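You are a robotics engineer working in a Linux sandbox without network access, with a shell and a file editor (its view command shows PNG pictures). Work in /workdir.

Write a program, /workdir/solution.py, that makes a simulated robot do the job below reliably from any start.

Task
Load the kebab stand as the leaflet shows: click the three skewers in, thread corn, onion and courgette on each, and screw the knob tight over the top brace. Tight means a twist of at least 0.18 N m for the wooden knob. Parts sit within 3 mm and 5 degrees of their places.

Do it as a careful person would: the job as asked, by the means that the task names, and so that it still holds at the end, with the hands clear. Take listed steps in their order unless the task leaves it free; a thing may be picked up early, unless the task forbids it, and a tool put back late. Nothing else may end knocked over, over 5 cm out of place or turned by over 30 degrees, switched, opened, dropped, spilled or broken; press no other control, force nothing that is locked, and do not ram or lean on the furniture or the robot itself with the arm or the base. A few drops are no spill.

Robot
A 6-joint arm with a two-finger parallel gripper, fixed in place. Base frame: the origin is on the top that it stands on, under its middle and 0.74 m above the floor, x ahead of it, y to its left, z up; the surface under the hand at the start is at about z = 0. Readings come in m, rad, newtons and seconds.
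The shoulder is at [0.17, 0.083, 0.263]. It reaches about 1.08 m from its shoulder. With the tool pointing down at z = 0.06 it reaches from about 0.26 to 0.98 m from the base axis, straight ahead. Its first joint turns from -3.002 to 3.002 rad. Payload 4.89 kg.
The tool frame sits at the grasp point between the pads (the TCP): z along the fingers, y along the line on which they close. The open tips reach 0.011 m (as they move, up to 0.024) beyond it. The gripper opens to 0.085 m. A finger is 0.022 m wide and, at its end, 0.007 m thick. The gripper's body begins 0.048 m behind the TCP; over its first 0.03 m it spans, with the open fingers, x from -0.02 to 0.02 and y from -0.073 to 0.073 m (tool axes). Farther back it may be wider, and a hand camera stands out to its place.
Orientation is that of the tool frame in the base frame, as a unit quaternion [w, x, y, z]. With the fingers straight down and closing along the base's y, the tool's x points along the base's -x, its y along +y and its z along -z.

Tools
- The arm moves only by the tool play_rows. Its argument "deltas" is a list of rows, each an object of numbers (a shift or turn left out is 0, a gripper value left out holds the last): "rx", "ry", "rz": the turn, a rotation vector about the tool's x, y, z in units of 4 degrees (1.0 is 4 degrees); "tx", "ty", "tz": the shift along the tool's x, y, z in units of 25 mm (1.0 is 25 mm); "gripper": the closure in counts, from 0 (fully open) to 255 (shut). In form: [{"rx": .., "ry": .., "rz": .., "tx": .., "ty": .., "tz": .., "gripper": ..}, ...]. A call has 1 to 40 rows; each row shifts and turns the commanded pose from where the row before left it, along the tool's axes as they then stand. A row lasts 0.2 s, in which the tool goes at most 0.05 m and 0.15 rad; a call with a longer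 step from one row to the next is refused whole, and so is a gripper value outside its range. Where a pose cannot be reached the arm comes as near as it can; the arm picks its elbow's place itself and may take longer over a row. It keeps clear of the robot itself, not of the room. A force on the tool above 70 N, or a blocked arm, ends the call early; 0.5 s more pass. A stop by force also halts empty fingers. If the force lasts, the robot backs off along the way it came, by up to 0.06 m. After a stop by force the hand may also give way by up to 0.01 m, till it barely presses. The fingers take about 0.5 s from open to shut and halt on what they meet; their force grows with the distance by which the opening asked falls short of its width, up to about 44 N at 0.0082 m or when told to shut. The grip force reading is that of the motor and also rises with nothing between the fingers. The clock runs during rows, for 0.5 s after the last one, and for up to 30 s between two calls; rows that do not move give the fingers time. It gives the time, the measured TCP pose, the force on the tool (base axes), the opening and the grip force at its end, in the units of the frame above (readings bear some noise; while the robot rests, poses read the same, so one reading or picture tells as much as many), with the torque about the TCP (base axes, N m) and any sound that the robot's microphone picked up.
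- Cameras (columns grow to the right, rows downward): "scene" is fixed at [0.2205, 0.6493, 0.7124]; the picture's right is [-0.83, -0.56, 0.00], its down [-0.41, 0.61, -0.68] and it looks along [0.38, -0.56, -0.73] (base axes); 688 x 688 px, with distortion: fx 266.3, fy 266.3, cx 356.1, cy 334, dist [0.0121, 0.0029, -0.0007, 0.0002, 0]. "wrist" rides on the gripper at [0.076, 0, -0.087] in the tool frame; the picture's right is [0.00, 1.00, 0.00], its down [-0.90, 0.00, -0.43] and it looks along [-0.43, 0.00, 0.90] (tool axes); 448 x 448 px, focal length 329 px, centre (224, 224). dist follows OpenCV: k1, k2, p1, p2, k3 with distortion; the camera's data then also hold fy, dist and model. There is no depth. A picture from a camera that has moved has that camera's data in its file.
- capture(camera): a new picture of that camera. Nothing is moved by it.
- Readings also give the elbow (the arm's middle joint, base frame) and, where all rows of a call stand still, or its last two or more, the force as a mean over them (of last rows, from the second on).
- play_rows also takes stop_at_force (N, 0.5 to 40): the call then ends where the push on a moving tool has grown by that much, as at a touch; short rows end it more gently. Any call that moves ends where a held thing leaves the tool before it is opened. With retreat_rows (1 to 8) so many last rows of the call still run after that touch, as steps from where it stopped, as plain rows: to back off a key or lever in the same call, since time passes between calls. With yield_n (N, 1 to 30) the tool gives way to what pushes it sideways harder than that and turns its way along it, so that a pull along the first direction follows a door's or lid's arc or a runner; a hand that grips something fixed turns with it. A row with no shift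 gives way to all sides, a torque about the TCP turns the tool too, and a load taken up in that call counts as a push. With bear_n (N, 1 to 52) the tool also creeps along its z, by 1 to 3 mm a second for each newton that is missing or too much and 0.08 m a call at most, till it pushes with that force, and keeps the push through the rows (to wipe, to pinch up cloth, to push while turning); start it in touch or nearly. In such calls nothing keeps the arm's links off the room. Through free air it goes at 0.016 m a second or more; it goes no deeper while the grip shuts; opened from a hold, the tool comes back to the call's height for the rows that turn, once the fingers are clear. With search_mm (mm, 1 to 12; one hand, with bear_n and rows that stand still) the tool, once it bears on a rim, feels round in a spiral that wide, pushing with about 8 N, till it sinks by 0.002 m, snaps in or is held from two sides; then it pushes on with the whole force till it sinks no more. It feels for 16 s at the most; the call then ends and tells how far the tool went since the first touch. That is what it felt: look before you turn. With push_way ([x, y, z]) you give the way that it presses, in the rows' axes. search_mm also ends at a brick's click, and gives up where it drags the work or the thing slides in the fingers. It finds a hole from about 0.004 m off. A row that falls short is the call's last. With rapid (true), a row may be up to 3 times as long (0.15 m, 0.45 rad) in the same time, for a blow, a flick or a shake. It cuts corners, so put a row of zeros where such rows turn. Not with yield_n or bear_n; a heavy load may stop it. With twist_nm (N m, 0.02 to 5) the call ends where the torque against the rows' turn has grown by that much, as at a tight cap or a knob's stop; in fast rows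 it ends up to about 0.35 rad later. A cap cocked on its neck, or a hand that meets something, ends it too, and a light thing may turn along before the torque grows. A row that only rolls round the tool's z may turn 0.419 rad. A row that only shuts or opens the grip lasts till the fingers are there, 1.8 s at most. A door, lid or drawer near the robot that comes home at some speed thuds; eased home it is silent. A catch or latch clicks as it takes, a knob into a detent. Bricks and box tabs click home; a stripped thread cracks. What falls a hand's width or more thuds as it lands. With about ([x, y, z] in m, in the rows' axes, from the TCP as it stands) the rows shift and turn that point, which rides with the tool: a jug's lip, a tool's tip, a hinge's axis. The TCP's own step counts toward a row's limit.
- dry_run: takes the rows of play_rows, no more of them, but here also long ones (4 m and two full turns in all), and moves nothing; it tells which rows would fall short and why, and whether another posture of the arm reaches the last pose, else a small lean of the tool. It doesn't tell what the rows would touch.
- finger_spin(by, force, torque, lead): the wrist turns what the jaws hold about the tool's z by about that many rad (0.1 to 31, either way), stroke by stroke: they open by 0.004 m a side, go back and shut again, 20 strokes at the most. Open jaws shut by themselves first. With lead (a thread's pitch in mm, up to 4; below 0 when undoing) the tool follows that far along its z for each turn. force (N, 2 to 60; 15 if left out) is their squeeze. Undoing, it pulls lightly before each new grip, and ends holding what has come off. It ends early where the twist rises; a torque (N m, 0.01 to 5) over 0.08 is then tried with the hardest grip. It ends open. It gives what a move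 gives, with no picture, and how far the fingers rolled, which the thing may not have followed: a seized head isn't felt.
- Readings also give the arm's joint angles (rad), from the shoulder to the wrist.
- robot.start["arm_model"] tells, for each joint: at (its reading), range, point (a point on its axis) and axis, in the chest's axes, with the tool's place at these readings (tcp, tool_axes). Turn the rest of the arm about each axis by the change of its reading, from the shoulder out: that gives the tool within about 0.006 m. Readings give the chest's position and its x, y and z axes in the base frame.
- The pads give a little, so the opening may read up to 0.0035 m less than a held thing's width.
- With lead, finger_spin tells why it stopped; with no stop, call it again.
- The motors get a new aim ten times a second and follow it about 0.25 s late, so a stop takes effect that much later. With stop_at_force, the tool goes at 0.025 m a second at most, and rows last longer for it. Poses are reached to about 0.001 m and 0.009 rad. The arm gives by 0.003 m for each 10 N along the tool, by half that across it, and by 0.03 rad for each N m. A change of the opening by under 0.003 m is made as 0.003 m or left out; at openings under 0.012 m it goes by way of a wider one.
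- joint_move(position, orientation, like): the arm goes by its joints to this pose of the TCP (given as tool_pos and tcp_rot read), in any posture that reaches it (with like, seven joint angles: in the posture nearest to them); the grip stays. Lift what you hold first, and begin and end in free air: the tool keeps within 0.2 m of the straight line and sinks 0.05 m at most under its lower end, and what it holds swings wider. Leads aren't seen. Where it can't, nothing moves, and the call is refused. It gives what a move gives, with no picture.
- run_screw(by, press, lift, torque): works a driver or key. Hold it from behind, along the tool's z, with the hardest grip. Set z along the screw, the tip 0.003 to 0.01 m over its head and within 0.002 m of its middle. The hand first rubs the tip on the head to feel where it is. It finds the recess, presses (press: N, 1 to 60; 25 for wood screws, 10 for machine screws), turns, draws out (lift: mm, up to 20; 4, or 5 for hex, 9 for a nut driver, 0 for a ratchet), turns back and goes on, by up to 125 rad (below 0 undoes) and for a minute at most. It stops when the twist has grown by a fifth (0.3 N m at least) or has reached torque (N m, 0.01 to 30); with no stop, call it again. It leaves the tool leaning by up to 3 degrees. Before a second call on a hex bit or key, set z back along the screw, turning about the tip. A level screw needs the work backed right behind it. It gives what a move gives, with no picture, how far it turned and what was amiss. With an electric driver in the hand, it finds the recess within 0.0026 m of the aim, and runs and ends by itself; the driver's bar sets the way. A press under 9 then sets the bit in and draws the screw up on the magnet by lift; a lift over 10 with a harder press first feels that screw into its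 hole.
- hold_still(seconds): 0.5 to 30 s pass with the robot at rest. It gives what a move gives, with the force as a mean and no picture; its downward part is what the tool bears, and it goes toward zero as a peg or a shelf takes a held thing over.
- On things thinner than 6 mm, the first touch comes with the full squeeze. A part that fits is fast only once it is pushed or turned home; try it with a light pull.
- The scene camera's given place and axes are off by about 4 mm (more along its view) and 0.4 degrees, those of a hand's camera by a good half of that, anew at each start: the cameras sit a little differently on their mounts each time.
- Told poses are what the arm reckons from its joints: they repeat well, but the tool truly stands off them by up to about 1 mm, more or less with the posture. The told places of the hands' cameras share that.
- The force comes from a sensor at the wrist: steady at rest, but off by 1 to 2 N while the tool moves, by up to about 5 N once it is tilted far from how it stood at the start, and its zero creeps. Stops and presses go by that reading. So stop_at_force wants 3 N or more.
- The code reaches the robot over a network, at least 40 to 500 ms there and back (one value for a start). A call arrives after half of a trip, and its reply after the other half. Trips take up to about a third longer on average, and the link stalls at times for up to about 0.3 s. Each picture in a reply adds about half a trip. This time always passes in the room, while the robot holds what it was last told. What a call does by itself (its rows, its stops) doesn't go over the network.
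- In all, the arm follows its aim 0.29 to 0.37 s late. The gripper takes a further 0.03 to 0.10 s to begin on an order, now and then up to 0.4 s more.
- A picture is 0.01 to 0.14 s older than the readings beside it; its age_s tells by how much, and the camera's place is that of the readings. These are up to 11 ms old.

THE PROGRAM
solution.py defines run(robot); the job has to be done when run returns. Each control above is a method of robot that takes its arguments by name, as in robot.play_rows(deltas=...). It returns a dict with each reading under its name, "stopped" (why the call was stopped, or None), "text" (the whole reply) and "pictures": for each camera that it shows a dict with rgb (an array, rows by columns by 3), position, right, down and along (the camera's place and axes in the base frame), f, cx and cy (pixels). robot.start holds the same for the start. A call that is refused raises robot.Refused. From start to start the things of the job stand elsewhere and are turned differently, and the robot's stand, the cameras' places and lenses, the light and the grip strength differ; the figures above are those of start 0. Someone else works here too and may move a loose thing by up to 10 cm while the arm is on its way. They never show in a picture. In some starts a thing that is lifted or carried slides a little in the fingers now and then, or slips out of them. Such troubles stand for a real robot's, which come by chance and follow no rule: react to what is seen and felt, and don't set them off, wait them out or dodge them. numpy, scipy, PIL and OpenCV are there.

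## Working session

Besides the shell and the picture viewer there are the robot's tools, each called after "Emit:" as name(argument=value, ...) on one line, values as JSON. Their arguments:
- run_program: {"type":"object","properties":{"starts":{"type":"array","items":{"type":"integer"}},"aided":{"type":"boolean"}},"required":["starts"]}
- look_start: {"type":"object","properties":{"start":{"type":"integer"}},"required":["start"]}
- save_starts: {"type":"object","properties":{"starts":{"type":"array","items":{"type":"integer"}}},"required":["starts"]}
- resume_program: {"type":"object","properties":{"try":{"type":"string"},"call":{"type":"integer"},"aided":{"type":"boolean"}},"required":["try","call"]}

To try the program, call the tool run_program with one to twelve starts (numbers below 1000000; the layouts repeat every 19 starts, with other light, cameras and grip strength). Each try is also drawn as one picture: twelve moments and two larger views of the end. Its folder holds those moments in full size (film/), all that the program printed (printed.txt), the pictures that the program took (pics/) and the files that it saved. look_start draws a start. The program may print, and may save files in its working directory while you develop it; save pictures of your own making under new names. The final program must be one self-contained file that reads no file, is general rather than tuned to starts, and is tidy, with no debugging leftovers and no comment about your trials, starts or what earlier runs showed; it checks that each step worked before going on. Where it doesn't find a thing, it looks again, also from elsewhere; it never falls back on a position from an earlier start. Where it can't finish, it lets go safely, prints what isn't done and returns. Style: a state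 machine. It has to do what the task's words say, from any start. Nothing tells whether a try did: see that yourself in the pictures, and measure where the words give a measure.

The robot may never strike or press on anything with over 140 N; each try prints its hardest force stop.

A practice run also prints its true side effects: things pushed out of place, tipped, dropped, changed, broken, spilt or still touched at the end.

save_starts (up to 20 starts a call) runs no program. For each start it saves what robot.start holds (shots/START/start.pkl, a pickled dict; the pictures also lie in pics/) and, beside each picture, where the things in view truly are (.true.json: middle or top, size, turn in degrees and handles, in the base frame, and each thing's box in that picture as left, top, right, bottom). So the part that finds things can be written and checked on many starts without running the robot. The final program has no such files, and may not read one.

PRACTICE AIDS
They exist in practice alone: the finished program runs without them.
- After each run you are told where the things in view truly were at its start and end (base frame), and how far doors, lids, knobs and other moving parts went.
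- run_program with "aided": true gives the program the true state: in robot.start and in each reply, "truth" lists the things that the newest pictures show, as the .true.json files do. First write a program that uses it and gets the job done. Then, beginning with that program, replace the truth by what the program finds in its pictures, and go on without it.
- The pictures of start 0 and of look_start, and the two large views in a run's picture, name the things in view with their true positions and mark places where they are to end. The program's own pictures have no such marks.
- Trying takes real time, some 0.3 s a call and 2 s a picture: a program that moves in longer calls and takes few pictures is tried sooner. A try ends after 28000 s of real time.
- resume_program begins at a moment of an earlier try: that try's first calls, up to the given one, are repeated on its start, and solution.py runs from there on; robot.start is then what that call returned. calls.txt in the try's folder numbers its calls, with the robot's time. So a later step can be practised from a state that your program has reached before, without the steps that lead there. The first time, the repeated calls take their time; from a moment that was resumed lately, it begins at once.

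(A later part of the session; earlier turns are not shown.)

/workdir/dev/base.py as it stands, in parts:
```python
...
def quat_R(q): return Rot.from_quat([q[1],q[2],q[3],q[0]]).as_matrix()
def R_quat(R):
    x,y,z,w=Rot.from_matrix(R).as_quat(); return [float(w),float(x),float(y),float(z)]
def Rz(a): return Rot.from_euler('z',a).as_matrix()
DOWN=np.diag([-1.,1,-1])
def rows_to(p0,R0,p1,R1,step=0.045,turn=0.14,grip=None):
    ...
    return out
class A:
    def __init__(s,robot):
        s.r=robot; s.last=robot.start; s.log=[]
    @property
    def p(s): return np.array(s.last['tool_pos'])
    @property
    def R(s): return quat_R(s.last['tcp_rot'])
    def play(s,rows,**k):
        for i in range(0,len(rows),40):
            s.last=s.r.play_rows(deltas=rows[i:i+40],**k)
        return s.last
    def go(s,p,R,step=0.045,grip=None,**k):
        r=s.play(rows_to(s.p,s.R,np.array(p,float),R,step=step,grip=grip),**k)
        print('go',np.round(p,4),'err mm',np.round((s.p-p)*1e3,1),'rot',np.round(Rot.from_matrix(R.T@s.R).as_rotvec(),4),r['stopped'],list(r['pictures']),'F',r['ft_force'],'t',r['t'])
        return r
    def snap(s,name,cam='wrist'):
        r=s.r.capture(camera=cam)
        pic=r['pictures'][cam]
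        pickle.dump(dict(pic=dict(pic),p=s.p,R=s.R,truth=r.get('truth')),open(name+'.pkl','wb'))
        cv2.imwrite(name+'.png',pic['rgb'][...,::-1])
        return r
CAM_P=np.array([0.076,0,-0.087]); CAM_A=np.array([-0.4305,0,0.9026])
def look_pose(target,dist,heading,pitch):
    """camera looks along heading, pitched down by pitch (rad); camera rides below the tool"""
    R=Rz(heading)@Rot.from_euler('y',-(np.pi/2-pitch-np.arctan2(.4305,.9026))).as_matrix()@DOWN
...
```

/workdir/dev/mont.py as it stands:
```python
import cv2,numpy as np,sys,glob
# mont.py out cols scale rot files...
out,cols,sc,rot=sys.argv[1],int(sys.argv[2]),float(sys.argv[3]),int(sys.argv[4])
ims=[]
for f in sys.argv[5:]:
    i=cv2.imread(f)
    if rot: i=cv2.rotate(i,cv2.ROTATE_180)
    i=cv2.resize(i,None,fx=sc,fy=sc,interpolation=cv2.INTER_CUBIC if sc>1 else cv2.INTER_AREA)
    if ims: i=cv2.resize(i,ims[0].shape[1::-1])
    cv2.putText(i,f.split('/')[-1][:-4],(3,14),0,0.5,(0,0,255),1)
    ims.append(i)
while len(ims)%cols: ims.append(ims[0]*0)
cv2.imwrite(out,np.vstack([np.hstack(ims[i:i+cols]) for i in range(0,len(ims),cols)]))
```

View /workdir/dev/v.png

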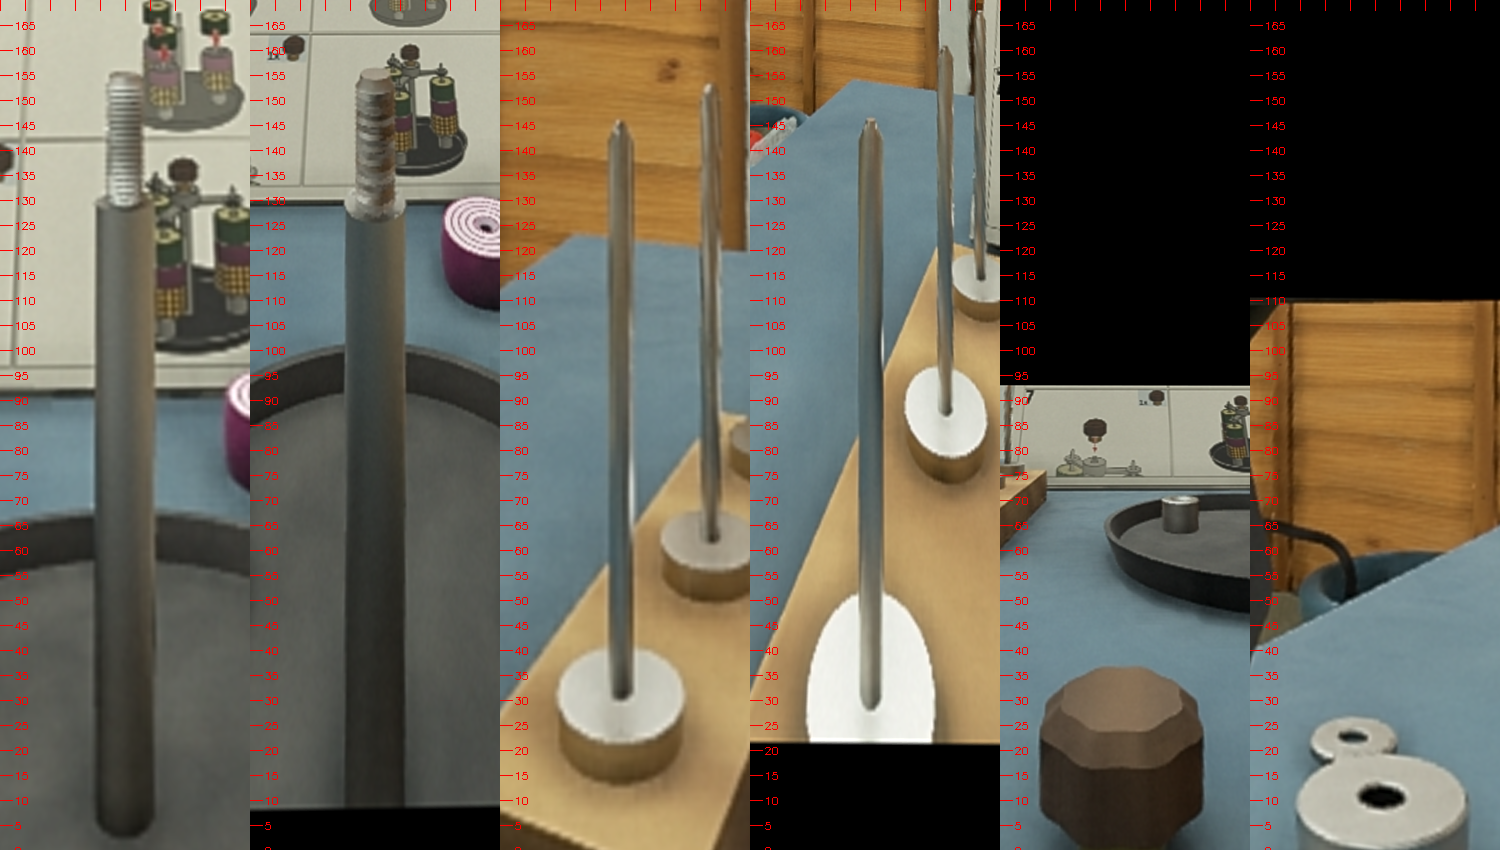

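```bash
cd /workdir && cat >> dev/base.py <<'E'
def truth(r):
    T={}; tr=r['truth']
    for t in (tr['things'] if isinstance(tr,dict) else tr): T.setdefault(t['name'],[]).append(t)
    return T
def short(r): return ' | '.join(l for l in r['text'].split('\n') if not l.startswith(('joint','elbow','chest','tcp_rot')))
def fine(a,p,R,n=2):
    for i in range(n): a.play(rows_to(a.p,a.R,np.array(p,float),R))
    print('at',np.round(p,4),'err',np.round((a.p-p)*1e3,1),a.last['stopped'])
def trace(a,dz,n,fmax,**k):
    for i in range(n):
        d=a.R.T@np.array([0,0,dz])/0.025
        r=a.play([dict(tx=d[0],ty=d[1],tz=d[2])],**k); print(short(r))
        if abs(r['ft_force'][2])>fmax: break
def grip(a,g):
    r=a.play([dict(gripper=g)]); print('grip',g,short(r))
E
cat > dev/e3.py <<'E'
def run(robot):
    a=A(robot); T=truth(robot.start)
    st=np.array(T['kebab stand'][0]['centre']); yaw=np.radians(T['kebab stand'][0]['yaw'])
    sk=sorted([np.array(t['centre']) for t in T['steel skewer']],key=lambda c:-c[1])
    a.go([0.55,-0.15,0.30],DOWN)
    for i in range(3):
        R=DOWN
        a.go([*sk[i][:2],0.22],R,grip=170); print(short(a.last))
        T=truth(a.snap(f's{i}a')); print(T.get('steel skewer'))
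        s=min([np.array(t['centre']) for t in T['steel skewer']],key=lambda c:np.linalg.norm(c-sk[i]))
        fine(a,[*s[:2],0.16],R); fine(a,[*s[:2],0.118],R)
        grip(a,255)
        trace(a,0.004,5,100)
        a.go([*s[:2],0.285],R); a.snap(f's{i}b')
        ang=yaw-np.pi/2+(i+1)*2*np.pi/3
        so=st[:2]+0.0535*np.array([np.cos(ang),np.sin(ang)])
        h=(ang+np.pi+np.pi)%(2*np.pi)-np.pi
        if abs(h)>np.pi/2+.2: h-=np.sign(h)*np.pi
        R=Rz(h)@DOWN
        a.go([*so,0.285],R); fine(a,[*so,0.15],R); a.snap(f's{i}c')
        if i==0:
            fine(a,[*so,0.137],R)
            trace(a,-0.002,20,45)
        else:
            r=a.play([dict(tz=0.4)]*5,stop_at_force=5); print(short(r))
            r=a.play([dict(tz=0.2)]*6,stop_at_force=35); print(short(r))
        a.snap(f's{i}d')
        trace(a,0.002,7,100) if i==0 else None
        grip(a,170)
        a.go([*so,0.22],R); print(truth(a.snap(f's{i}e')).get('steel skewer'))
E
cat dev/base.py dev/e3.py > solution.py
```

```text
(no output)
```

Emit:
run_program(starts=[9], aided=true)

```text
start 9: the program ran to its end; ended at 121 s after 100 calls; force stops 0; side effects: none; picture: runs/005_start9/film.png
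truly, at the start (base frame, m): kebab stand middle [0.581, -0.28, 0.078], turned 177.0 degrees; corn wheel middle [0.343, -0.275, 0.023], turned 149.0 degrees; corn wheel middle [0.32, -0.027, 0.015], turned -129.0 degrees; corn wheel middle [0.563, -0.084, 0.015], turned -54.0 degrees; onion slice middle [0.236, -0.2, 0.018], turned 62.0 degrees; onion slice middle [0.525, -0.421, 0.012], turned -25.0 degrees; onion slice middle [0.434, -0.087, 0.012], turned 64.0 degrees; courgette slice middle [0.226, -0.32, 0.018], turned 123.0 degrees; courgette slice middle [0.447, -0.272, 0.022], turned -116.0 degrees; courgette slice middle [0.403, -0.387, 0.022], turned -138.0 degrees; top brace middle [0.788, -0.166, 0.009], turned 39.0 degrees; steel skewer middle [0.76, -0.3, 0.078], turned 176.0 degrees; steel skewer middle [0.756, -0.354, 0.078], turned 176.0 degrees; steel skewer middle [0.752, -0.409, 0.078], turned 176.0 degrees; wooden knob middle [0.67, -0.089, 0.016], turned 89.0 degrees; vegetable board middle [0.353, -0.28, 0.004], turned 180.0 degrees
truly, at the end (base frame, m): kebab stand middle [0.581, -0.28, 0.078], turned 177.0 degrees; corn wheel middle [0.343, -0.275, 0.023], turned 149.0 degrees; corn wheel middle [0.32, -0.027, 0.015], turned -129.0 degrees; corn wheel middle [0.563, -0.084, 0.015], turned -54.0 degrees; onion slice middle [0.236, -0.2, 0.018], turned 62.0 degrees; onion slice middle [0.525, -0.421, 0.012], turned -25.0 degrees; onion slice middle [0.434, -0.087, 0.012], turned 64.0 degrees; courgette slice middle [0.226, -0.32, 0.018], turned 123.0 degrees; courgette slice middle [0.447, -0.272, 0.022], turned -116.0 degrees; courgette slice middle [0.403, -0.387, 0.022], turned -138.0 degrees; top brace middle [0.788, -0.166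, 0.009], turned 39.0 degrees; steel skewer middle [0.534, -0.304, 0.081], turned -168.0 degrees; steel skewer middle [0.626, -0.309, 0.08], turned 137.0 degrees; steel skewer middle [0.584, -0.227, 0.081], turned 76.0 degrees; wooden knob middle [0.67, -0.089, 0.016], turned 89.0 degrees; skewer block middle [0.756, -0.355, 0.012], turned 176.0 degrees
[ 0.752 -0.409  0.118] err [ 1.  -0.1  0.7] None
grip 255 t: 97.8 | tool_pos: [0.753, -0.409, 0.1186] | ft_force: [-0.7, -0.4, 0.3] | mean force: [-0.61, -0.38, 0.26] | ft_torque: [0.04, -0.07, 0.0] | finger_gap: 0.0048 | finger_force: 37.0
t: 98.9 | tool_pos: [0.7525, -0.4091, 0.1224] | ft_force: [-0.2, 0.0, 0.1] | ft_torque: [0.0, -0.02, 0.0] | finger_gap: 0.0048 | finger_force: 36.3
t: 100.0 | tool_pos: [0.7526, -0.4091, 0.1263] | ft_force: [-0.6, -0.4, -1.0] | ft_torque: [0.06, -0.08, -0.01] | finger_gap: 0.0048 | finger_force: 36.7
t: 101.0 | tool_pos: [0.7525, -0.4093, 0.1302] | ft_force: [-0.6, -0.8, -0.5] | ft_torque: [0.13, -0.09, -0.02] | finger_gap: 0.0048 | finger_force: 36.8
t: 102.2 | tool_pos: [0.7527, -0.409, 0.1341] | ft_force: [-0.9, 0.2, -0.4] | ft_torque: [-0.01, -0.12, -0.02] | finger_gap: 0.0048 | finger_force: 37.0
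t: 103.2 | tool_pos: [0.7526, -0.4092, 0.1387] | ft_force: [-0.9, -0.7, -0.6] | ft_torque: [0.11, -0.13, -0.03] | finger_gap: 0.0048 | finger_force: 36.7
go [ 0.752 -0.409  0.285] err mm [-0.1  1.   0.2] rot [-0.002  0.002 -0.004] None [] F [-0.4, 0.3, -0.1] t 104.9
go [ 0.5838 -0.2266  0.285 ] err mm [ 0.7  0.8 -2.3] rot [-0.0017 -0.0099  0.007 ] None [] F [-0.7, -0.5, 0.1] t 108.6
at [ 0.5838 -0.2266  0.15  ] err [-0.7  0.1  0.4] None
t: 114.1 | tool_pos: [0.5838, -0.2268, 0.1217] | ft_force: [-0.9, -1.1, 0.8] | ft_torque: [0.11, -0.24, 0.01] | finger_gap: 0.0048 | finger_force: 36.8 | stopped in row 4: the force on the tool changed by as much as was asked; the commanded pose now lies on the row's line, as far along as the tool got
t: 116.2 | tool_pos: [0.5843, -0.2283, 0.1014] | ft_force: [-1.5, 0.0, 22.1] | ft_torque: [0.09, 0.0, 0.02] | finger_gap: 0.0048 | finger_force: 37.2
grip 170 t: 118.8 | tool_pos: [0.5842, -0.2282, 0.1016] | ft_force: [-0.9, -0.4, 1.0] | mean force: [-0.63, -0.36, 1.09] | ft_torque: [0.07, -0.12, 0.01] | finger_gap: 0.0281 | finger_force: 0.0
go [ 0.5838 -0.2266  0.22  ] err mm [ -0.4   0.4 -10.1] rot [ 0.003   0.0056 -0.0043] None [] F [-0.7, -0.7, -0.8] t 120.3
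[{'name': 'steel skewer', 'centre': [0.534, -0.304, 0.081], 'size': [0.025, 0.025, 0.137], 'yaw': -168.0, 'tilt': 0, 'foot_top_z': [0.012, 0.149]}, {'name': 'steel skewer', 'centre': [0.626, -0.309, 0.08], 'size': [0.025, 0.025, 0.137], 'yaw': 137.0, 'tilt': 0, 'foot_top_z': [0.011, 0.148]}, {'name': 'steel skewer', 'centre': [0.584, -0.227, 0.081], 'size': [0.025, 0.025, 0.137], 'yaw': 76.0, 'tilt': 0, 'foot_top_z': [0.012, 0.149]}]
```

```bash
cd /workdir && sed -e 's/| finger_gap/| gap/; s/tool_pos: //; s/ft_force/F/; s/ft_torque/T/; s/finger_force/ff/; s/; the commanded pose.*//' runs/005_start9/printed.txt | grep -v "^\[{" | sed -n '1,62p' | cut -c1-190; python3 dev/mont.py dev/v.png 5 0.8 1 runs/005_start9/s[012]?.png
```

```text
go [ 0.55 -0.15  0.3 ] err mm [-0.1  0.6  0.3] rot [0.002 0.004 0.   ] None [] F [-1.3, -0.2, -0.1] t 1.4
go [ 0.76 -0.3   0.22] err mm [0.8 0.  0.1] rot [-0.006  0.     0.   ] None [] F [-1.0, 0.3, 0.3] t 3.7
t: 3.7 | [0.7608, -0.3, 0.2201] | F: [-1.0, 0.3, 0.3] | T: [-0.07, -0.15, -0.01] | gap: 0.0285 | ff: 0.1
at [ 0.76 -0.3   0.16] err [-0.2 -0.2  0.5] None
at [ 0.76  -0.3    0.118] err [-0.2 -0.1  0.1] None
grip 255 t: 10.2 | [0.7598, -0.3001, 0.1179] | F: [-1.0, -0.3, 0.2] | mean force: [-0.9, -0.31, 0.29] | T: [0.07, -0.12, 0.02] | gap: 0.0048 | ff: 36.8
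t: 11.4 | [0.7598, -0.3002, 0.1219] | F: [-0.8, -0.6, -0.3] | T: [0.09, -0.12, -0.02] | gap: 0.0048 | ff: 37.0
t: 12.4 | [0.7599, -0.3, 0.1257] | F: [-1.3, -0.7, -0.1] | T: [0.1, -0.18, -0.01] | gap: 0.0048 | ff: 37.0
t: 13.7 | [0.7608, -0.2996, 0.1296] | F: [-1.0, -0.5, -0.8] | T: [0.06, -0.09, -0.02] | gap: 0.0048 | ff: 36.4
t: 14.7 | [0.7607, -0.2998, 0.1342] | F: [-0.7, 0.1, -0.9] | T: [-0.02, -0.1, -0.01] | gap: 0.0048 | ff: 36.3
t: 15.8 | [0.7605, -0.2997, 0.1378] | F: [-0.9, -0.2, -0.2] | T: [0.03, -0.13, -0.02] | gap: 0.0048 | ff: 37.2
go [ 0.76  -0.3    0.285] err mm [-0.9 -0.3  0.6] rot [-0.004  0.002  0.   ] None [] F [-0.4, -0.8, -0.3] t 17.5
go [ 0.5333 -0.3043  0.285 ] err mm [ 0.2  0.3 -1.2] rot [ 0.0009 -0.0039 -0.0051] None [] F [-0.6, -1.1, 0.0] t 20.4
at [ 0.5333 -0.3043  0.15  ] err [ 0.7 -0.8  0.3] None
at [ 0.5333 -0.3043  0.137 ] err [0.1 0.1 0.7] None
t: 26.8 | [0.5328, -0.3042, 0.1352] | F: [-1.1, -0.7, -0.2] | T: [0.12, -0.15, 0.0] | gap: 0.0048 | ff: 36.7
t: 27.9 | [0.5327, -0.3044, 0.134] | F: [-1.0, -0.7, -0.5] | T: [0.12, -0.14, 0.0] | gap: 0.0048 | ff: 36.9
t: 29.0 | [0.5329, -0.3046, 0.1314] | F: [-0.2, -0.7, 0.3] | T: [0.11, -0.01, 0.01] | gap: 0.0048 | ff: 36.8
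t: 30.1 | [0.5327, -0.3044, 0.1295] | F: [-0.3, -1.2, 0.4] | T: [0.18, -0.06, 0.01] | gap: 0.0048 | ff: 37.2
t: 31.2 | [0.5331, -0.3044, 0.1273] | F: [-0.5, -1.1, -0.1] | T: [0.17, -0.06, 0.01] | gap: 0.0048 | ff: 36.8
t: 32.3 | [0.5332, -0.3043, 0.1259] | F: [-0.6, -0.9, 0.0] | T: [0.14, -0.08, 0.03] | gap: 0.0048 | ff: 36.4
t: 33.5 | [0.5327, -0.3044, 0.1236] | F: [-1.0, -0.3, 0.2] | T: [0.05, -0.15, 0.01] | gap: 0.0048 | ff: 36.6
t: 34.5 | [0.5329, -0.3045, 0.1214] | F: [-0.5, -0.8, 0.0] | T: [0.11, -0.14, 0.01] | gap: 0.0048 | ff: 37.2
t: 35.6 | [0.5331, -0.3047, 0.1211] | F: [-1.2, -0.2, 4.0] | T: [0.1, -0.1, 0.02] | gap: 0.0048 | ff: 37.2
t: 36.7 | [0.5336, -0.3048, 0.1208] | F: [-1.9, -0.2, 7.4] | T: [0.16, -0.11, 0.02] | gap: 0.0048 | ff: 36.7
t: 37.8 | [0.5338, -0.3046, 0.1207] | F: [-1.9, -0.3, 11.9] | T: [0.12, -0.05, 0.02] | gap: 0.0048 | ff: 37.0
t: 38.9 | [0.5341, -0.3046, 0.1207] | F: [-2.7, 0.1, 16.7] | T: [0.16, -0.02, 0.01] | gap: 0.0048 | ff: 36.7
t: 40.0 | [0.534, -0.3049, 0.1205] | F: [-1.8, 1.0, 21.1] | T: [0.27, -0.03, 0.02] | gap: 0.0048 | ff: 36.9
t: 41.1 | [0.5344, -0.305, 0.1185] | F: [-1.1, 2.1, 21.8] | T: [0.24, 0.02, 0.04] | gap: 0.0048 | ff: 36.5
t: 42.2 | [0.5344, -0.3051, 0.1167] | F: [-1.5, 2.3, 22.7] | T: [0.26, 0.09, 0.02] | gap: 0.0048 | ff: 37.3
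t: 43.3 | [0.534, -0.305, 0.115] | F: [-2.0, 2.4, 22.9] | T: [0.28, 0.03, 0.01] | gap: 0.0048 | ff: 37.0
t: 44.4 | [0.5347, -0.305, 0.1131] | F: [-2.3, 2.4, 22.3] | T: [0.34, -0.02, 0.01] | gap: 0.0048 | ff: 36.9
t: 45.5 | [0.5343, -0.305, 0.1114] | F: [-2.0, 2.5, 21.8] | T: [0.34, 0.04, 0.0] | gap: 0.0048 | ff: 37.3
t: 46.6 | [0.5344, -0.3049, 0.1089] | F: [-1.5, 2.3, 22.7] | T: [0.32, 0.08, 0.0] | gap: 0.0048 | ff: 36.8
t: 47.7 | [0.534, -0.305, 0.1068] | F: [-1.9, 1.9, 22.7] | T: [0.36, 0.01, 0.0] | gap: 0.0048 | ff: 36.4
t: 49.3 | [0.5338, -0.3048, 0.1069] | F: [-0.7, 1.0, 17.7] | T: [0.28, -0.05, 0.0] | gap: 0.0048 | ff: 36.9
t: 50.4 | [0.5341, -0.3045, 0.1069] | F: [-1.6, -0.2, 14.7] | T: [0.2, 0.0, 0.0] | gap: 0.0048 | ff: 36.5
t: 51.4 | [0.5336, -0.3044, 0.1071] | F: [0.3, -0.8, 9.7] | T: [0.17, -0.11, 0.02] | gap: 0.0048 | ff: 37.3
t: 52.5 | [0.5338, -0.3045, 0.1071] | F: [-0.8, -0.3, 5.4] | T: [0.12, -0.1, 0.01] | gap: 0.0048 | ff: 36.3
t: 53.6 | [0.5334, -0.3036, 0.1073] | F: [-0.3, -1.6, 0.7] | T: [0.09, -0.09, 0.02] | gap: 0.0048 | ff: 36.9
t: 54.7 | [0.5329, -0.3039, 0.1093] | F: [0.1, -1.1, -0.4] | T: [0.12, -0.16, -0.01] | gap: 0.0048 | ff: 37.0
t: 55.8 | [0.5331, -0.3041, 0.1118] | F: [0.0, -0.5, 0.0] | T: [0.06, -0.04, -0.01] | gap: 0.0048 | ff: 37.3
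grip 170 t: 57.1 | [0.5331, -0.3041, 0.1117] | F: [-0.2, -0.5, 0.4] | mean force: [-0.14, -0.47, 0.2] | T: [0.08, -0.04, -0.01] | gap: 0.0281 | ff: 0.2
go [ 0.5333 -0.3043  0.22  ] err mm [-0.   0.1  0.7] rot [-0.0009  0.0039 -0.0032] None [] F [-0.4, -0.5, 0.2] t 58.6
go [ 0.756 -0.354  0.22 ] err mm [ 0.5 -0.6  0.1] rot [ 0.    -0.002  0.008] None [] F [-0.2, -0.1, -0.2] t 61.2
t: 61.2 | [0.7565, -0.3546, 0.2201] | F: [-0.2, -0.1, -0.2] | T: [0.02, -0.04, -0.02] | gap: 0.0281 | ff: 0.0
at [ 0.756 -0.355  0.16 ] err [ 0.3  0.2 -0.6] None
at [ 0.756 -0.355  0.118] err [-0.1  0.4 -0.3] None
grip 255 t: 67.7 | [0.7557, -0.3546, 0.1178] | F: [-1.1, -0.9, 0.8] | mean force: [-0.79, -0.83, 0.56] | T: [0.16, -0.09, -0.02] | gap: 0.0048 | ff: 37.5
t: 68.8 | [0.7559, -0.3543, 0.1215] | F: [-0.7, -0.9, -0.5] | T: [0.12, -0.1, -0.02] | gap: 0.0048 | ff: 36.9
t: 70.0 | [0.756, -0.3545, 0.1263] | F: [-0.1, -0.8, -0.1] | T: [0.12, -0.03, -0.01] | gap: 0.0048 | ff: 36.5
t: 71.1 | [0.7559, -0.3543, 0.1303] | F: [-0.8, -0.6, 0.0] | T: [0.09, -0.12, -0.02] | gap: 0.0048 | ff: 36.6
t: 72.2 | [0.7559, -0.3554, 0.1344] | F: [-0.6, -0.6, -0.8] | T: [0.1, -0.07, -0.01] | gap: 0.0048 | ff: 36.9
t: 73.3 | [0.7563, -0.3554, 0.1386] | F: [-1.4, 0.1, -0.4] | T: [-0.01, -0.2, -0.02] | gap: 0.0048 | ff: 36.8
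go [ 0.756 -0.355  0.285] err mm [-0.9  1.2 -0.7] rot [ 0.004  0.002 -0.002] None [] F [-0.5, 0.3, -0.1] t 75.0
go [ 0.6259 -0.3091  0.285 ] err mm [-0.2 -0.8 -0.9] rot [-0.0017 -0.0058 -0.002 ] None [] F [-0.1, 0.0, -0.8] t 77.3
at [ 0.6259 -0.3091  0.15  ] err [ 0.4 -0.5  0.6] None
t: 82.7 | [0.6266, -0.3094, 0.1211] | F: [-0.7, 0.4, 1.4] | T: [0.04, -0.24, 0.02] | gap: 0.0048 | ff: 36.8 | stopped in row 4: the force on the tool changed by as much as was asked
t: 84.8 | [0.6277, -0.3099, 0.1008] | F: [1.2, 3.4, 21.5] | T: [0.16, -0.04, 0.03] | gap: 0.0048 | ff: 36.8 | heard: snap
grip 170 t: 87.4 | [0.6277, -0.3098, 0.1008] | F: [-0.4, -0.5, 0.4] | mean force: [-0.22, -0.35, 0.57] | T: [0.09, -0.06, 0.01] | gap: 0.0281 | ff: 0.1
go [ 0.6259 -0.3091  0.22  ] err mm [-1.2  0.7 -9.9] rot [0.0042 0.0071 0.0043] None [] F [-0.6, -0.2, -0.5] t 88.9
go [ 0.752 -0.409  0.22 ] err mm [ 0.3  0.  -0.5] rot [-0.002  0.004 -0.01 ] None [] F [-0.9, -1.1, -0.1] t 91.2
```

View /workdir/dev/v.png

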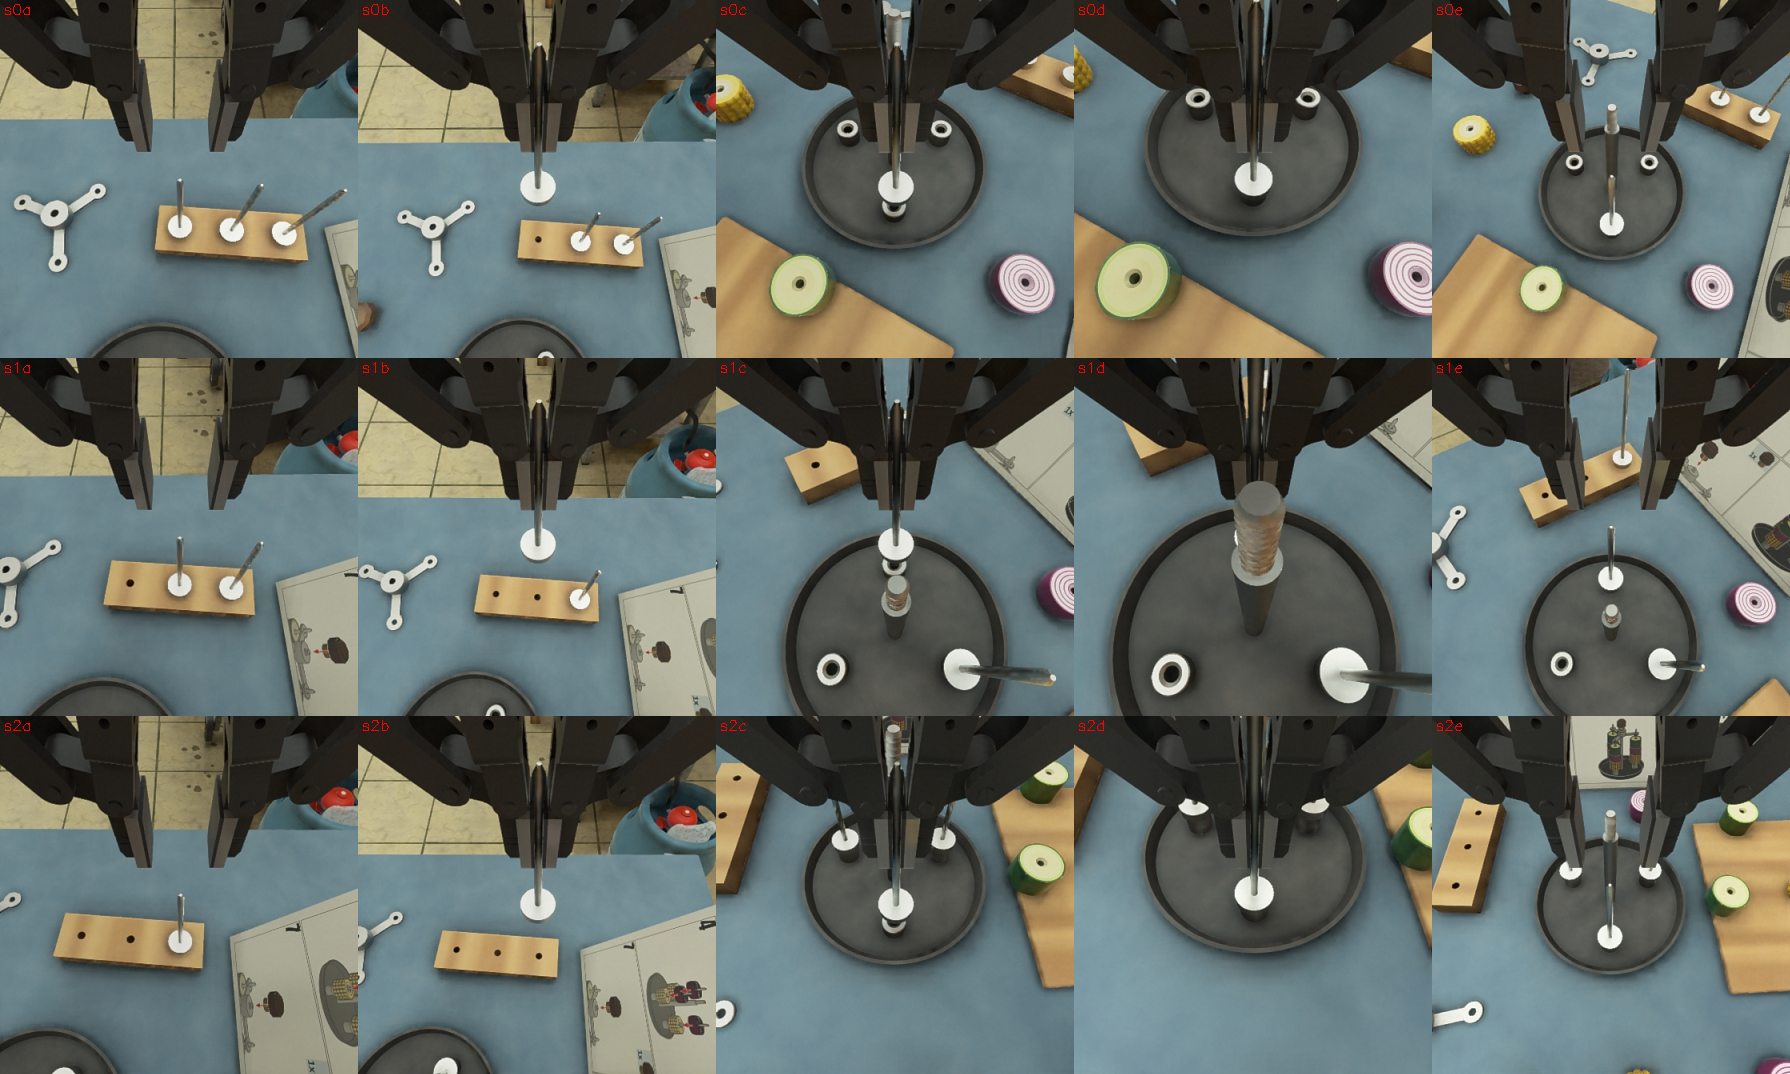

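```bash
cd /workdir && python3 - <<'E'
s=open('dev/base.py').read()
i=s.index('class A:'); j=s.index('    def snap')
s=s[:i]+'''class A:
    def __init__(s,robot):
        s.r=robot; s.last=robot.start; s.cp=s.p; s.cR=s.R
    @property
    def p(s): return np.array(s.last['tool_pos'])
    @property
    def R(s): return quat_R(s.last['tcp_rot'])
    def play(s,rows,**k):
        s.last=s.r.play_rows(deltas=rows,**k)
        return s.last
    def go(s,p,R=None,step=0.045,grip=None,rest=0,q=False,**k):
        R=s.cR if R is None else R; p=np.array(p,float)
        r=s.play(rows_to(s.cp,s.cR,p,R,step=step,grip=grip)+[{}]*rest,**k)
        if r['stopped']:
            d=p-s.cp; s.cp=s.cp+d*np.clip((s.p-s.cp)@d/(d@d+1e-12),0,1)
        else: s.cp=p
        s.cR=R
        if not q: print('go',np.round(p,4),'e',np.round((s.p-p)*1e3,1),np.round(Rot.from_matrix(R.T@s.R).as_rotvec()*1e3),str(r['stopped'])[:20],'F',r['ft_force'],r['ft_torque'],r['finger_gap'],r.get('heard',''))
        return r
    def sync(s,p=None,R=None):
        p=s.p if p is None else np.array(p); R=s.cR if R is None else R
        s.last=s.r.joint_move(position=[float(x) for x in p],orientation=R_quat(R),like=s.last['joint angles']); s.cp=p; s.cR=R
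        print('sync',np.round((s.p-p)*1e3,1),s.last['t'])
'''+s[j:]
i=s.index('def fine')
s=s[:i]+'''def grip(a,g):
    r=a.play([dict(gripper=g)]); print('grip',g,r['finger_gap'],r['finger_force'],r['ft_force'],r.get('heard',''))
def trace(a,dz,n,fmax,**k):
    for i in range(n):
        r=a.go(a.cp+[0,0,dz],**k)
        if abs(r['ft_force'][2])>fmax or 'heard' in r['text']: print([k for k in r], r['text'].split('heard')[-1][:40]); break
def cnt(gap): return int(round(255*(1-gap/0.085)))
def wrap(a): return (a+np.pi)%(2*np.pi)-np.pi
'''
open('dev/base.py','w').write(s)
E
cat > dev/e4.py <<'E'
def run(robot):
    a=A(robot); T0=T=truth(robot.start)
    st=np.array(T['kebab stand'][0]['centre']); yaw=np.radians(T['kebab stand'][0]['yaw'])
    sk=sorted([np.array(t['centre']) for t in T['steel skewer']],key=lambda c:-c[1])
    a.go([0.55,-0.15,0.30],DOWN)
    SO=[]
    for i in range(3):
        R=DOWN; s=sk[i]
        a.go([*s[:2],0.22],R,grip=170,q=True)
        a.go([*s[:2],0.112],R,step=0.02,rest=1,q=True)
        grip(a,255)
        a.go([*s[:2],0.285],R,q=True)
        ang=yaw-np.pi/2+(i+1)*2*np.pi/3
        so=st[:2]+0.0535*np.array([np.cos(ang),np.sin(ang)]); SO.append(so)
        R=Rz(wrap(ang+np.pi))@DOWN
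        if abs(wrap(ang+np.pi))>2.2: R=Rz(wrap(ang))@DOWN
        a.go([*so,0.285],R,q=True); a.go([*so,0.14],R,rest=1)
        a.go([*so,0.10],step=0.01,stop_at_force=5)
        a.go([*so,0.097],step=0.005)
        trace(a,-0.002,10,55)
        grip(a,170)
        a.go([*so,0.22],R); a.sync()
    for name,h in (('corn wheel',.03),):
      for i,t in enumerate(T0[name]):
        c=np.array(t['centre']); top=c[2]+h/2
        a.go([*a.cp[:2],0.25],q=True); a.go([*c[:2],0.25],DOWN,grip=cnt(.065),q=True)
        a.go([*c[:2],top+0.005],rest=1); grip(a,cnt(0.040))
        a.go([*c[:2],0.25]); a.snap(f'v{i}a')
        a.go([*SO[i],0.25],q=True); a.go([*SO[i],0.19],rest=1); a.snap(f'v{i}b')
        if i==0: trace(a,-0.005,17,25)
        else: a.go([*SO[i],0.105],step=0.01,stop_at_force=8)
        a.snap(f'v{i}c')
        grip(a,cnt(0.055)); print(short(a.last))
        a.go([*SO[i],0.22]); print(truth(a.snap(f'v{i}d')).get(name))
E
cat dev/base.py dev/e4.py > solution.py
```

```text
(no output)
```

Emit:
run_program(starts=[9], aided=true)

```text
start 9: the program ran to its end; ended at 161 s after 108 calls; force stops 0; side effects: none; picture: runs/006_start9/film.png
truly, at the start (base frame, m): kebab stand middle [0.581, -0.28, 0.078], turned 177.0 degrees; corn wheel middle [0.343, -0.275, 0.023], turned 149.0 degrees; corn wheel middle [0.32, -0.027, 0.015], turned -129.0 degrees; corn wheel middle [0.563, -0.084, 0.015], turned -54.0 degrees; onion slice middle [0.236, -0.2, 0.018], turned 62.0 degrees; onion slice middle [0.525, -0.421, 0.012], turned -25.0 degrees; onion slice middle [0.434, -0.087, 0.012], turned 64.0 degrees; courgette slice middle [0.226, -0.32, 0.018], turned 123.0 degrees; courgette slice middle [0.447, -0.272, 0.022], turned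 -116.0 degrees; courgette slice middle [0.403, -0.387, 0.022], turned -138.0 degrees; top brace middle [0.788, -0.166, 0.009], turned 39.0 degrees; steel skewer middle [0.76, -0.3, 0.078], turned 176.0 degrees; steel skewer middle [0.756, -0.354, 0.078], turned 176.0 degrees; steel skewer middle [0.752, -0.409, 0.078], turned 176.0 degrees; wooden knob middle [0.67, -0.089, 0.016], turned 89.0 degrees; vegetable board middle [0.353, -0.28, 0.004], turned 180.0 degrees
truly, at the end (base frame, m): kebab stand middle [0.581, -0.28, 0.078], turned 177.0 degrees; corn wheel middle [0.534, -0.304, 0.049], turned 144.0 degrees; corn wheel middle [0.32, -0.027, 0.015], turned -129.0 degrees; corn wheel middle [0.563, -0.084, 0.015], turned -54.0 degrees; onion slice middle [0.236, -0.2, 0.018], turned 62.0 degrees; onion slice middle [0.525, -0.421, 0.012], turned -25.0 degrees; onion slice middle [0.434, -0.087, 0.012], turned 64.0 degrees; courgette slice middle [0.226, -0.32, 0.018], turned 123.0 degrees; courgette slice middle [0.447, -0.272, 0.022], turned -116.0 degrees; courgette slice middle [0.403, -0.387, 0.022], turned -138.0 degrees; top brace middle [0.788, -0.166, 0.009], turned 39.0 degrees; steel skewer middle [0.534, -0.304, 0.08], turned -166.0 degrees; steel skewer middle [0.626, -0.309, 0.08], turned 136.0 degrees; steel skewer middle [0.584, -0.227, 0.08], turned 75.0 degrees; wooden knob middle [0.67, -0.089, 0.016], turned 89.0 degrees; skewer block middle [0.756, -0.354, 0.012], turned 176.0 degrees
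 0, 'foot_top_z': [0.0, 0.03]}]
go [ 0.32  -0.027  0.035] e [-0.3  0.5 72.3] [2. 2. 0.] None F [-0.4, -0.7, 0.4] [0.1, -0.05, 0.0] 0.0648 
grip 135 0.04 0.0 [0.1, -0.6, 0.6] 
go [ 0.32  -0.027  0.25 ] e [ 0.1  0.4 72.2] [ 4. -2.  0.] None F [-0.9, -0.7, 0.0] [0.11, -0.12, -0.01] 0.04 
go [ 0.6259 -0.3091  0.19  ] e [ 0.2  0.6 72.4] [4. 0. 0.] None F [-0.5, -0.2, 0.4] [0.02, -0.08, 0.02] 0.04 
go [ 0.6259 -0.3091  0.105 ] e [ 0.3  0.3 73.1] [4. 0. 0.] None F [-0.9, 0.0, -0.1] [0.0, -0.12, 0.01] 0.04 
grip 90 0.0548 0.0 [-0.6, -0.1, 0.0] 
t: 138.5 | tool_pos: [0.6262, -0.3088, 0.1783] | ft_force: [-0.6, -0.1, 0.0] | mean force: [-0.69, -0.18, 0.01] | ft_torque: [0.03, -0.08, 0.0] | finger_gap: 0.0548 | finger_force: 0.0
go [ 0.6259 -0.3091  0.22  ] e [ 0.2  0.7 73.6] [4. 0. 0.] None F [-1.1, 0.0, -0.4] [0.01, -0.17, -0.02] 0.0548 
[{'name': 'corn wheel', 'centre': [0.534, -0.304, 0.049], 'size': [0.045, 0.043, 0.03], 'yaw': 144.0, 'tilt': 0, 'foot_top_z': [0.034, 0.064]}, {'name': 'corn wheel', 'centre': [0.32, -0.027, 0.015], 'size': [0.045, 0.043, 0.03], 'yaw': -129.0, 'tilt': 0, 'foot_top_z': [0.0, 0.03]}, {'name': 'corn wheel', 'centre': [0.563, -0.084, 0.015], 'size': [0.045, 0.043, 0.03], 'yaw': -54.0, 'tilt': 0, 'foot_top_z': [0.0, 0.03]}]
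go [ 0.563 -0.084  0.035] e [-0.1  0.1 72.6] [4. 0. 0.] None F [-1.1, -0.5, 0.8] [0.09, -0.17, 0.01] 0.0648 
grip 135 0.04 0.0 [-0.8, -0.6, 1.1] 
go [ 0.563 -0.084  0.25 ] e [-1.   0.6 72.9] [4. 0. 0.] None F [-0.8, -0.2, 0.4] [0.05, -0.11, -0.01] 0.04 
go [ 0.5838 -0.2266  0.19  ] e [ 0.1 -0.1 73.2] [4. 0. 0.] None F [-0.4, -0.4, 0.4] [0.06, -0.06, 0.01] 0.04 
go [ 0.5838 -0.2266  0.105 ] e [ 0.   0.2 73. ] [4. 0. 0.] None F [-0.9, 0.0, 1.3] [0.01, -0.14, 0.01] 0.04 
grip 90 0.0548 0.0 [-0.8, -0.1, 1.0] 
t: 159.4 | tool_pos: [0.5837, -0.2264, 0.1781] | ft_force: [-0.8, -0.1, 1.0] | mean force: [-0.91, -0.07, 1.25] | ft_torque: [0.04, -0.11, 0.01] | finger_gap: 0.0548 | finger_force: 0.0
go [ 0.5838 -0.2266  0.22  ] e [-0.1  0.2 73.6] [4. 0. 0.] None F [-0.8, -0.2, -0.3] [0.04, -0.13, -0.03] 0.0548 
[{'name': 'corn wheel', 'centre': [0.534, -0.304, 0.049], 'size': [0.045, 0.043, 0.03], 'yaw': 144.0, 'tilt': 0, 'foot_top_z': [0.034, 0.064]}, {'name': 'corn wheel', 'centre': [0.32, -0.027, 0.015], 'size': [0.045, 0.043, 0.03], 'yaw': -129.0, 'tilt': 0, 'foot_top_z': [0.0, 0.03]}, {'name': 'corn wheel', 'centre': [0.563, -0.084, 0.015], 'size': [0.045, 0.043, 0.03], 'yaw': -54.0, 'tilt': 0, 'foot_top_z': [0.0, 0.03]}]
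```

```bash
cd /workdir && grep -v "^\[{" runs/006_start9/printed.txt | sed -n '1,22p;44,78p' | cut -c1-150; python3 dev/mont.py dev/v.png 4 1 1 runs/006_start9/v0?.png
```

```text
go [ 0.55 -0.15  0.3 ] e [-0.1  0.6  0.3] [2. 4. 0.] None F [-1.3, -0.2, -0.1] [0.02, -0.18, -0.01] 0.0851 
grip 255 0.0048 36.1 [-0.7, 0.0, -0.2] 
go [ 0.5333 -0.3043  0.14  ] e [0.3 0.5 0.4] [1. 2. 3.] None F [-0.3, -0.1, -0.2] [0.01, -0.04, 0.01] 0.0048 
go [ 0.5333 -0.3043  0.1   ] e [ 0.2  0.3 15.7] [2. 0. 3.] stopped in row 5: th F [-0.4, -0.3, 1.9] [0.1, -0.08, 0.02] 0.0048 
go [ 0.5333 -0.3043  0.097 ] e [0.8 0.1 9.1] [2. 0. 1.] None F [-1.9, 1.8, 22.9] [0.29, 0.03, 0.02] 0.0048 
go [ 0.5333 -0.3043  0.095 ] e [ 0.6 -0.   9.3] [ 2. -1.  1.] None F [-1.7, 2.4, 22.9] [0.19, 0.01, 0.01] 0.0048 
go [ 0.5333 -0.3043  0.093 ] e [ 0.8 -0.1  9.3] [ 2. -1.  1.] None F [-1.6, 1.9, 23.6] [0.23, -0.01, 0.0] 0.0048 
go [ 0.5333 -0.3043  0.091 ] e [1.  0.3 9.4] [2. 0. 1.] None F [-1.7, 2.2, 25.8] [0.21, -0.11, 0.01] 0.0048 snap
['stopped', 'text', 't', 'tool_pos', 'tcp_rot', 'ft_force', 'ft_torque', 'finger_gap', 'finger_force', 'joint angles', 'elbow', "joints allow a turn a
grip 170 0.0281 0.1 [-0.6, -1.2, 1.3] 
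go [ 0.5333 -0.3043  0.22  ] e [-0.2  0.6  0.1] [4. 1. 1.] None F [-1.0, -1.1, -0.1] [0.17, -0.14, -0.01] 0.0281 
sync [ 0.2 -0.2 -0.6] 25.1
grip 255 0.0048 36.9 [-0.8, -0.2, 1.1] 
go [ 0.6259 -0.3091  0.14  ] e [-0.2 -0.5  0. ] [-1.  2. -2.] None F [-0.5, -0.2, -0.2] [0.03, -0.08, 0.0] 0.0048 
go [ 0.6259 -0.3091  0.1   ] e [ 0.4 -0.4 15.9] [-4.  1. -2.] stopped in row 5: th F [-0.4, -0.7, 2.4] [0.13, -0.08, 0.01] 0.0048 
go [ 0.6259 -0.3091  0.097 ] e [ 1.  -0.2 10.3] [-1. -4. -2.] None F [-1.9, 4.2, 23.4] [0.11, 0.04, 0.02] 0.0048 snap
go [ 0.6259 -0.3091  0.095 ] e [ 1.1 -0.5 10.4] [-1. -4. -2.] None F [-2.1, 2.4, 23.5] [0.07, -0.04, 0.03] 0.0048 
go [ 0.6259 -0.3091  0.093 ] e [ 1.5 -0.3 10.6] [-1. -4. -2.] None F [-2.2, 2.2, 23.5] [0.09, -0.08, 0.0] 0.0048 
go [ 0.6259 -0.3091  0.091 ] e [ 1.5 -0.3 10.5] [-1. -4. -2.] None F [-2.3, 2.1, 23.0] [0.1, -0.09, 0.02] 0.0048 
go [ 0.6259 -0.3091  0.089 ] e [ 1.8 -0.8 10.9] [-1. -4. -2.] None F [-2.5, 2.2, 23.8] [0.14, -0.08, 0.0] 0.0048 
go [ 0.6259 -0.3091  0.087 ] e [ 1.8 -0.8 12.9] [-1. -4. -2.] None F [-4.4, 3.6, 30.0] [0.18, -0.02, 0.01] 0.0048 
go [ 0.6259 -0.3091  0.085 ] e [ 1.9 -0.8 14.8] [-1. -4. -2.] None F [-5.4, 4.4, 33.8] [0.11, -0.07, 0.01] 0.0048 
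go [ 0.5333 -0.3043  0.19  ] e [ 0.2 -0.5  0. ] [4. 0. 0.] None F [-0.6, -0.2, -0.5] [0.04, -0.08, 0.0] 0.0425 
go [ 0.5333 -0.3043  0.185 ] e [ 0.1 -0.3 -0.1] [4. 0. 0.] None F [-1.1, -0.5, -0.2] [0.09, -0.16, 0.0] 0.0425 
go [ 0.5333 -0.3043  0.18  ] e [ 0.3 -0.2  0.4] [4. 0. 0.] None F [-0.9, -0.2, -0.4] [0.02, -0.12, 0.01] 0.0425 
go [ 0.5333 -0.3043  0.175 ] e [0.4 0.1 0. ] [2. 0. 0.] None F [0.0, 0.7, 0.1] [0.1, -0.15, 0.0] 0.0425 
go [ 0.5333 -0.3043  0.17  ] e [0.9 0.1 0. ] [4. 0. 0.] None F [-0.5, -0.3, 0.1] [0.12, -0.12, 0.01] 0.0425 
go [ 0.5333 -0.3043  0.165 ] e [0.8 0.1 0.4] [4. 0. 0.] None F [-0.5, -0.3, 0.0] [0.09, -0.11, 0.01] 0.0425 
go [ 0.5333 -0.3043  0.16  ] e [ 0.9 -0.  -0.2] [2. 0. 0.] None F [-0.9, -0.8, 0.1] [0.15, -0.17, 0.02] 0.0425 
go [ 0.5333 -0.3043  0.155 ] e [ 0.9 -0.2  0.5] [ 2. -2.  0.] None F [1.7, 0.4, 0.7] [0.15, -0.15, 0.01] 0.0425 
go [ 0.5333 -0.3043  0.15  ] e [0.8 0.4 0.3] [4. 0. 0.] None F [0.2, 0.3, -0.1] [0.02, -0.07, 0.0] 0.0425 
go [ 0.5333 -0.3043  0.145 ] e [ 0.6  0.3 -0.1] [4. 0. 0.] None F [-0.2, -0.8, 0.0] [0.12, -0.07, 0.02] 0.0425 
go [ 0.5333 -0.3043  0.14  ] e [0.8 0.1 0.3] [ 4. -2.  0.] None F [1.6, 0.7, 0.6] [0.09, -0.13, 0.02] 0.0425 
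go [ 0.5333 -0.3043  0.135 ] e [ 0.8  0.2 -0.2] [2. 0. 0.] None F [-0.1, -0.5, 0.1] [0.14, -0.12, 0.0] 0.0425 
go [ 0.5333 -0.3043  0.13  ] e [ 0.8 -0.1  0.6] [4. 0. 0.] None F [0.6, 0.3, 0.8] [0.18, -0.08, 0.02] 0.0425 
go [ 0.5333 -0.3043  0.125 ] e [ 0.8 -0.   0.1] [2. 0. 0.] None F [0.0, -0.1, 0.1] [0.1, -0.08, 0.01] 0.0425 
go [ 0.5333 -0.3043  0.12  ] e [ 0.7 -0.   0.3] [4. 0. 0.] None F [-0.5, -0.4, -0.1] [0.08, -0.09, 0.02] 0.0425 
go [ 0.5333 -0.3043  0.115 ] e [ 0.6 -0.   0.4] [ 4. -2.  0.] None F [1.8, 0.9, 1.5] [0.06, -0.09, 0.01] 0.0425 
go [ 0.5333 -0.3043  0.11  ] e [ 0.5  0.1 -0.3] [4. 0. 0.] None F [-0.4, -0.5, 0.4] [0.13, -0.12, 0.02] 0.0425 
go [ 0.5333 -0.3043  0.105 ] e [0.7 0.2 0.3] [4. 0. 0.] None F [-0.2, -0.5, 0.5] [0.09, -0.06, 0.02] 0.0425 
grip 90 0.0548 0.0 [-0.1, -0.2, 0.9] 
t: 116.6 | tool_pos: [0.534, -0.304, 0.1053] | ft_force: [-0.1, -0.2, 0.9] | mean force: [-0.28, -0.3, 0.83] | ft_torque: [0.04, -0.02, 0.02] | finger
go [ 0.5333 -0.3043  0.22  ] e [-0.   0.3  0.8] [4. 0. 0.] None F [-0.7, -0.2, 0.3] [0.05, -0.09, -0.02] 0.0548 
go [ 0.32  -0.027  0.035] e [-0.3  0.5 72.3] [2. 2. 0.] None F [-0.4, -0.7, 0.4] [0.1, -0.05, 0.0] 0.0648 
grip 135 0.04 0.0 [0.1, -0.6, 0.6] 
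go [ 0.32  -0.027  0.25 ] e [ 0.1  0.4 72.2] [ 4. -2.  0.] None F [-0.9, -0.7, 0.0] [0.11, -0.12, -0.01] 0.04 
go [ 0.6259 -0.3091  0.19  ] e [ 0.2  0.6 72.4] [4. 0. 0.] None F [-0.5, -0.2, 0.4] [0.02, -0.08, 0.02] 0.04 
go [ 0.6259 -0.3091  0.105 ] e [ 0.3  0.3 73.1] [4. 0. 0.] None F [-0.9, 0.0, -0.1] [0.0, -0.12, 0.01] 0.04 
grip 90 0.0548 0.0 [-0.6, -0.1, 0.0] 
t: 138.5 | tool_pos: [0.6262, -0.3088, 0.1783] | ft_force: [-0.6, -0.1, 0.0] | mean force: [-0.69, -0.18, 0.01] | ft_torque: [0.03, -0.08, 0.0] | fing
go [ 0.6259 -0.3091  0.22  ] e [ 0.2  0.7 73.6] [4. 0. 0.] None F [-1.1, 0.0, -0.4] [0.01, -0.17, -0.02] 0.0548 
go [ 0.563 -0.084  0.035] e [-0.1  0.1 72.6] [4. 0. 0.] None F [-1.1, -0.5, 0.8] [0.09, -0.17, 0.01] 0.0648 
grip 135 0.04 0.0 [-0.8, -0.6, 1.1] 
go [ 0.563 -0.084  0.25 ] e [-1.   0.6 72.9] [4. 0. 0.] None F [-0.8, -0.2, 0.4] [0.05, -0.11, -0.01] 0.04 
go [ 0.5838 -0.2266  0.19  ] e [ 0.1 -0.1 73.2] [4. 0. 0.] None F [-0.4, -0.4, 0.4] [0.06, -0.06, 0.01] 0.04 
go [ 0.5838 -0.2266  0.105 ] e [ 0.   0.2 73. ] [4. 0. 0.] None F [-0.9, 0.0, 1.3] [0.01, -0.14, 0.01] 0.04 
grip 90 0.0548 0.0 [-0.8, -0.1, 1.0] 
```

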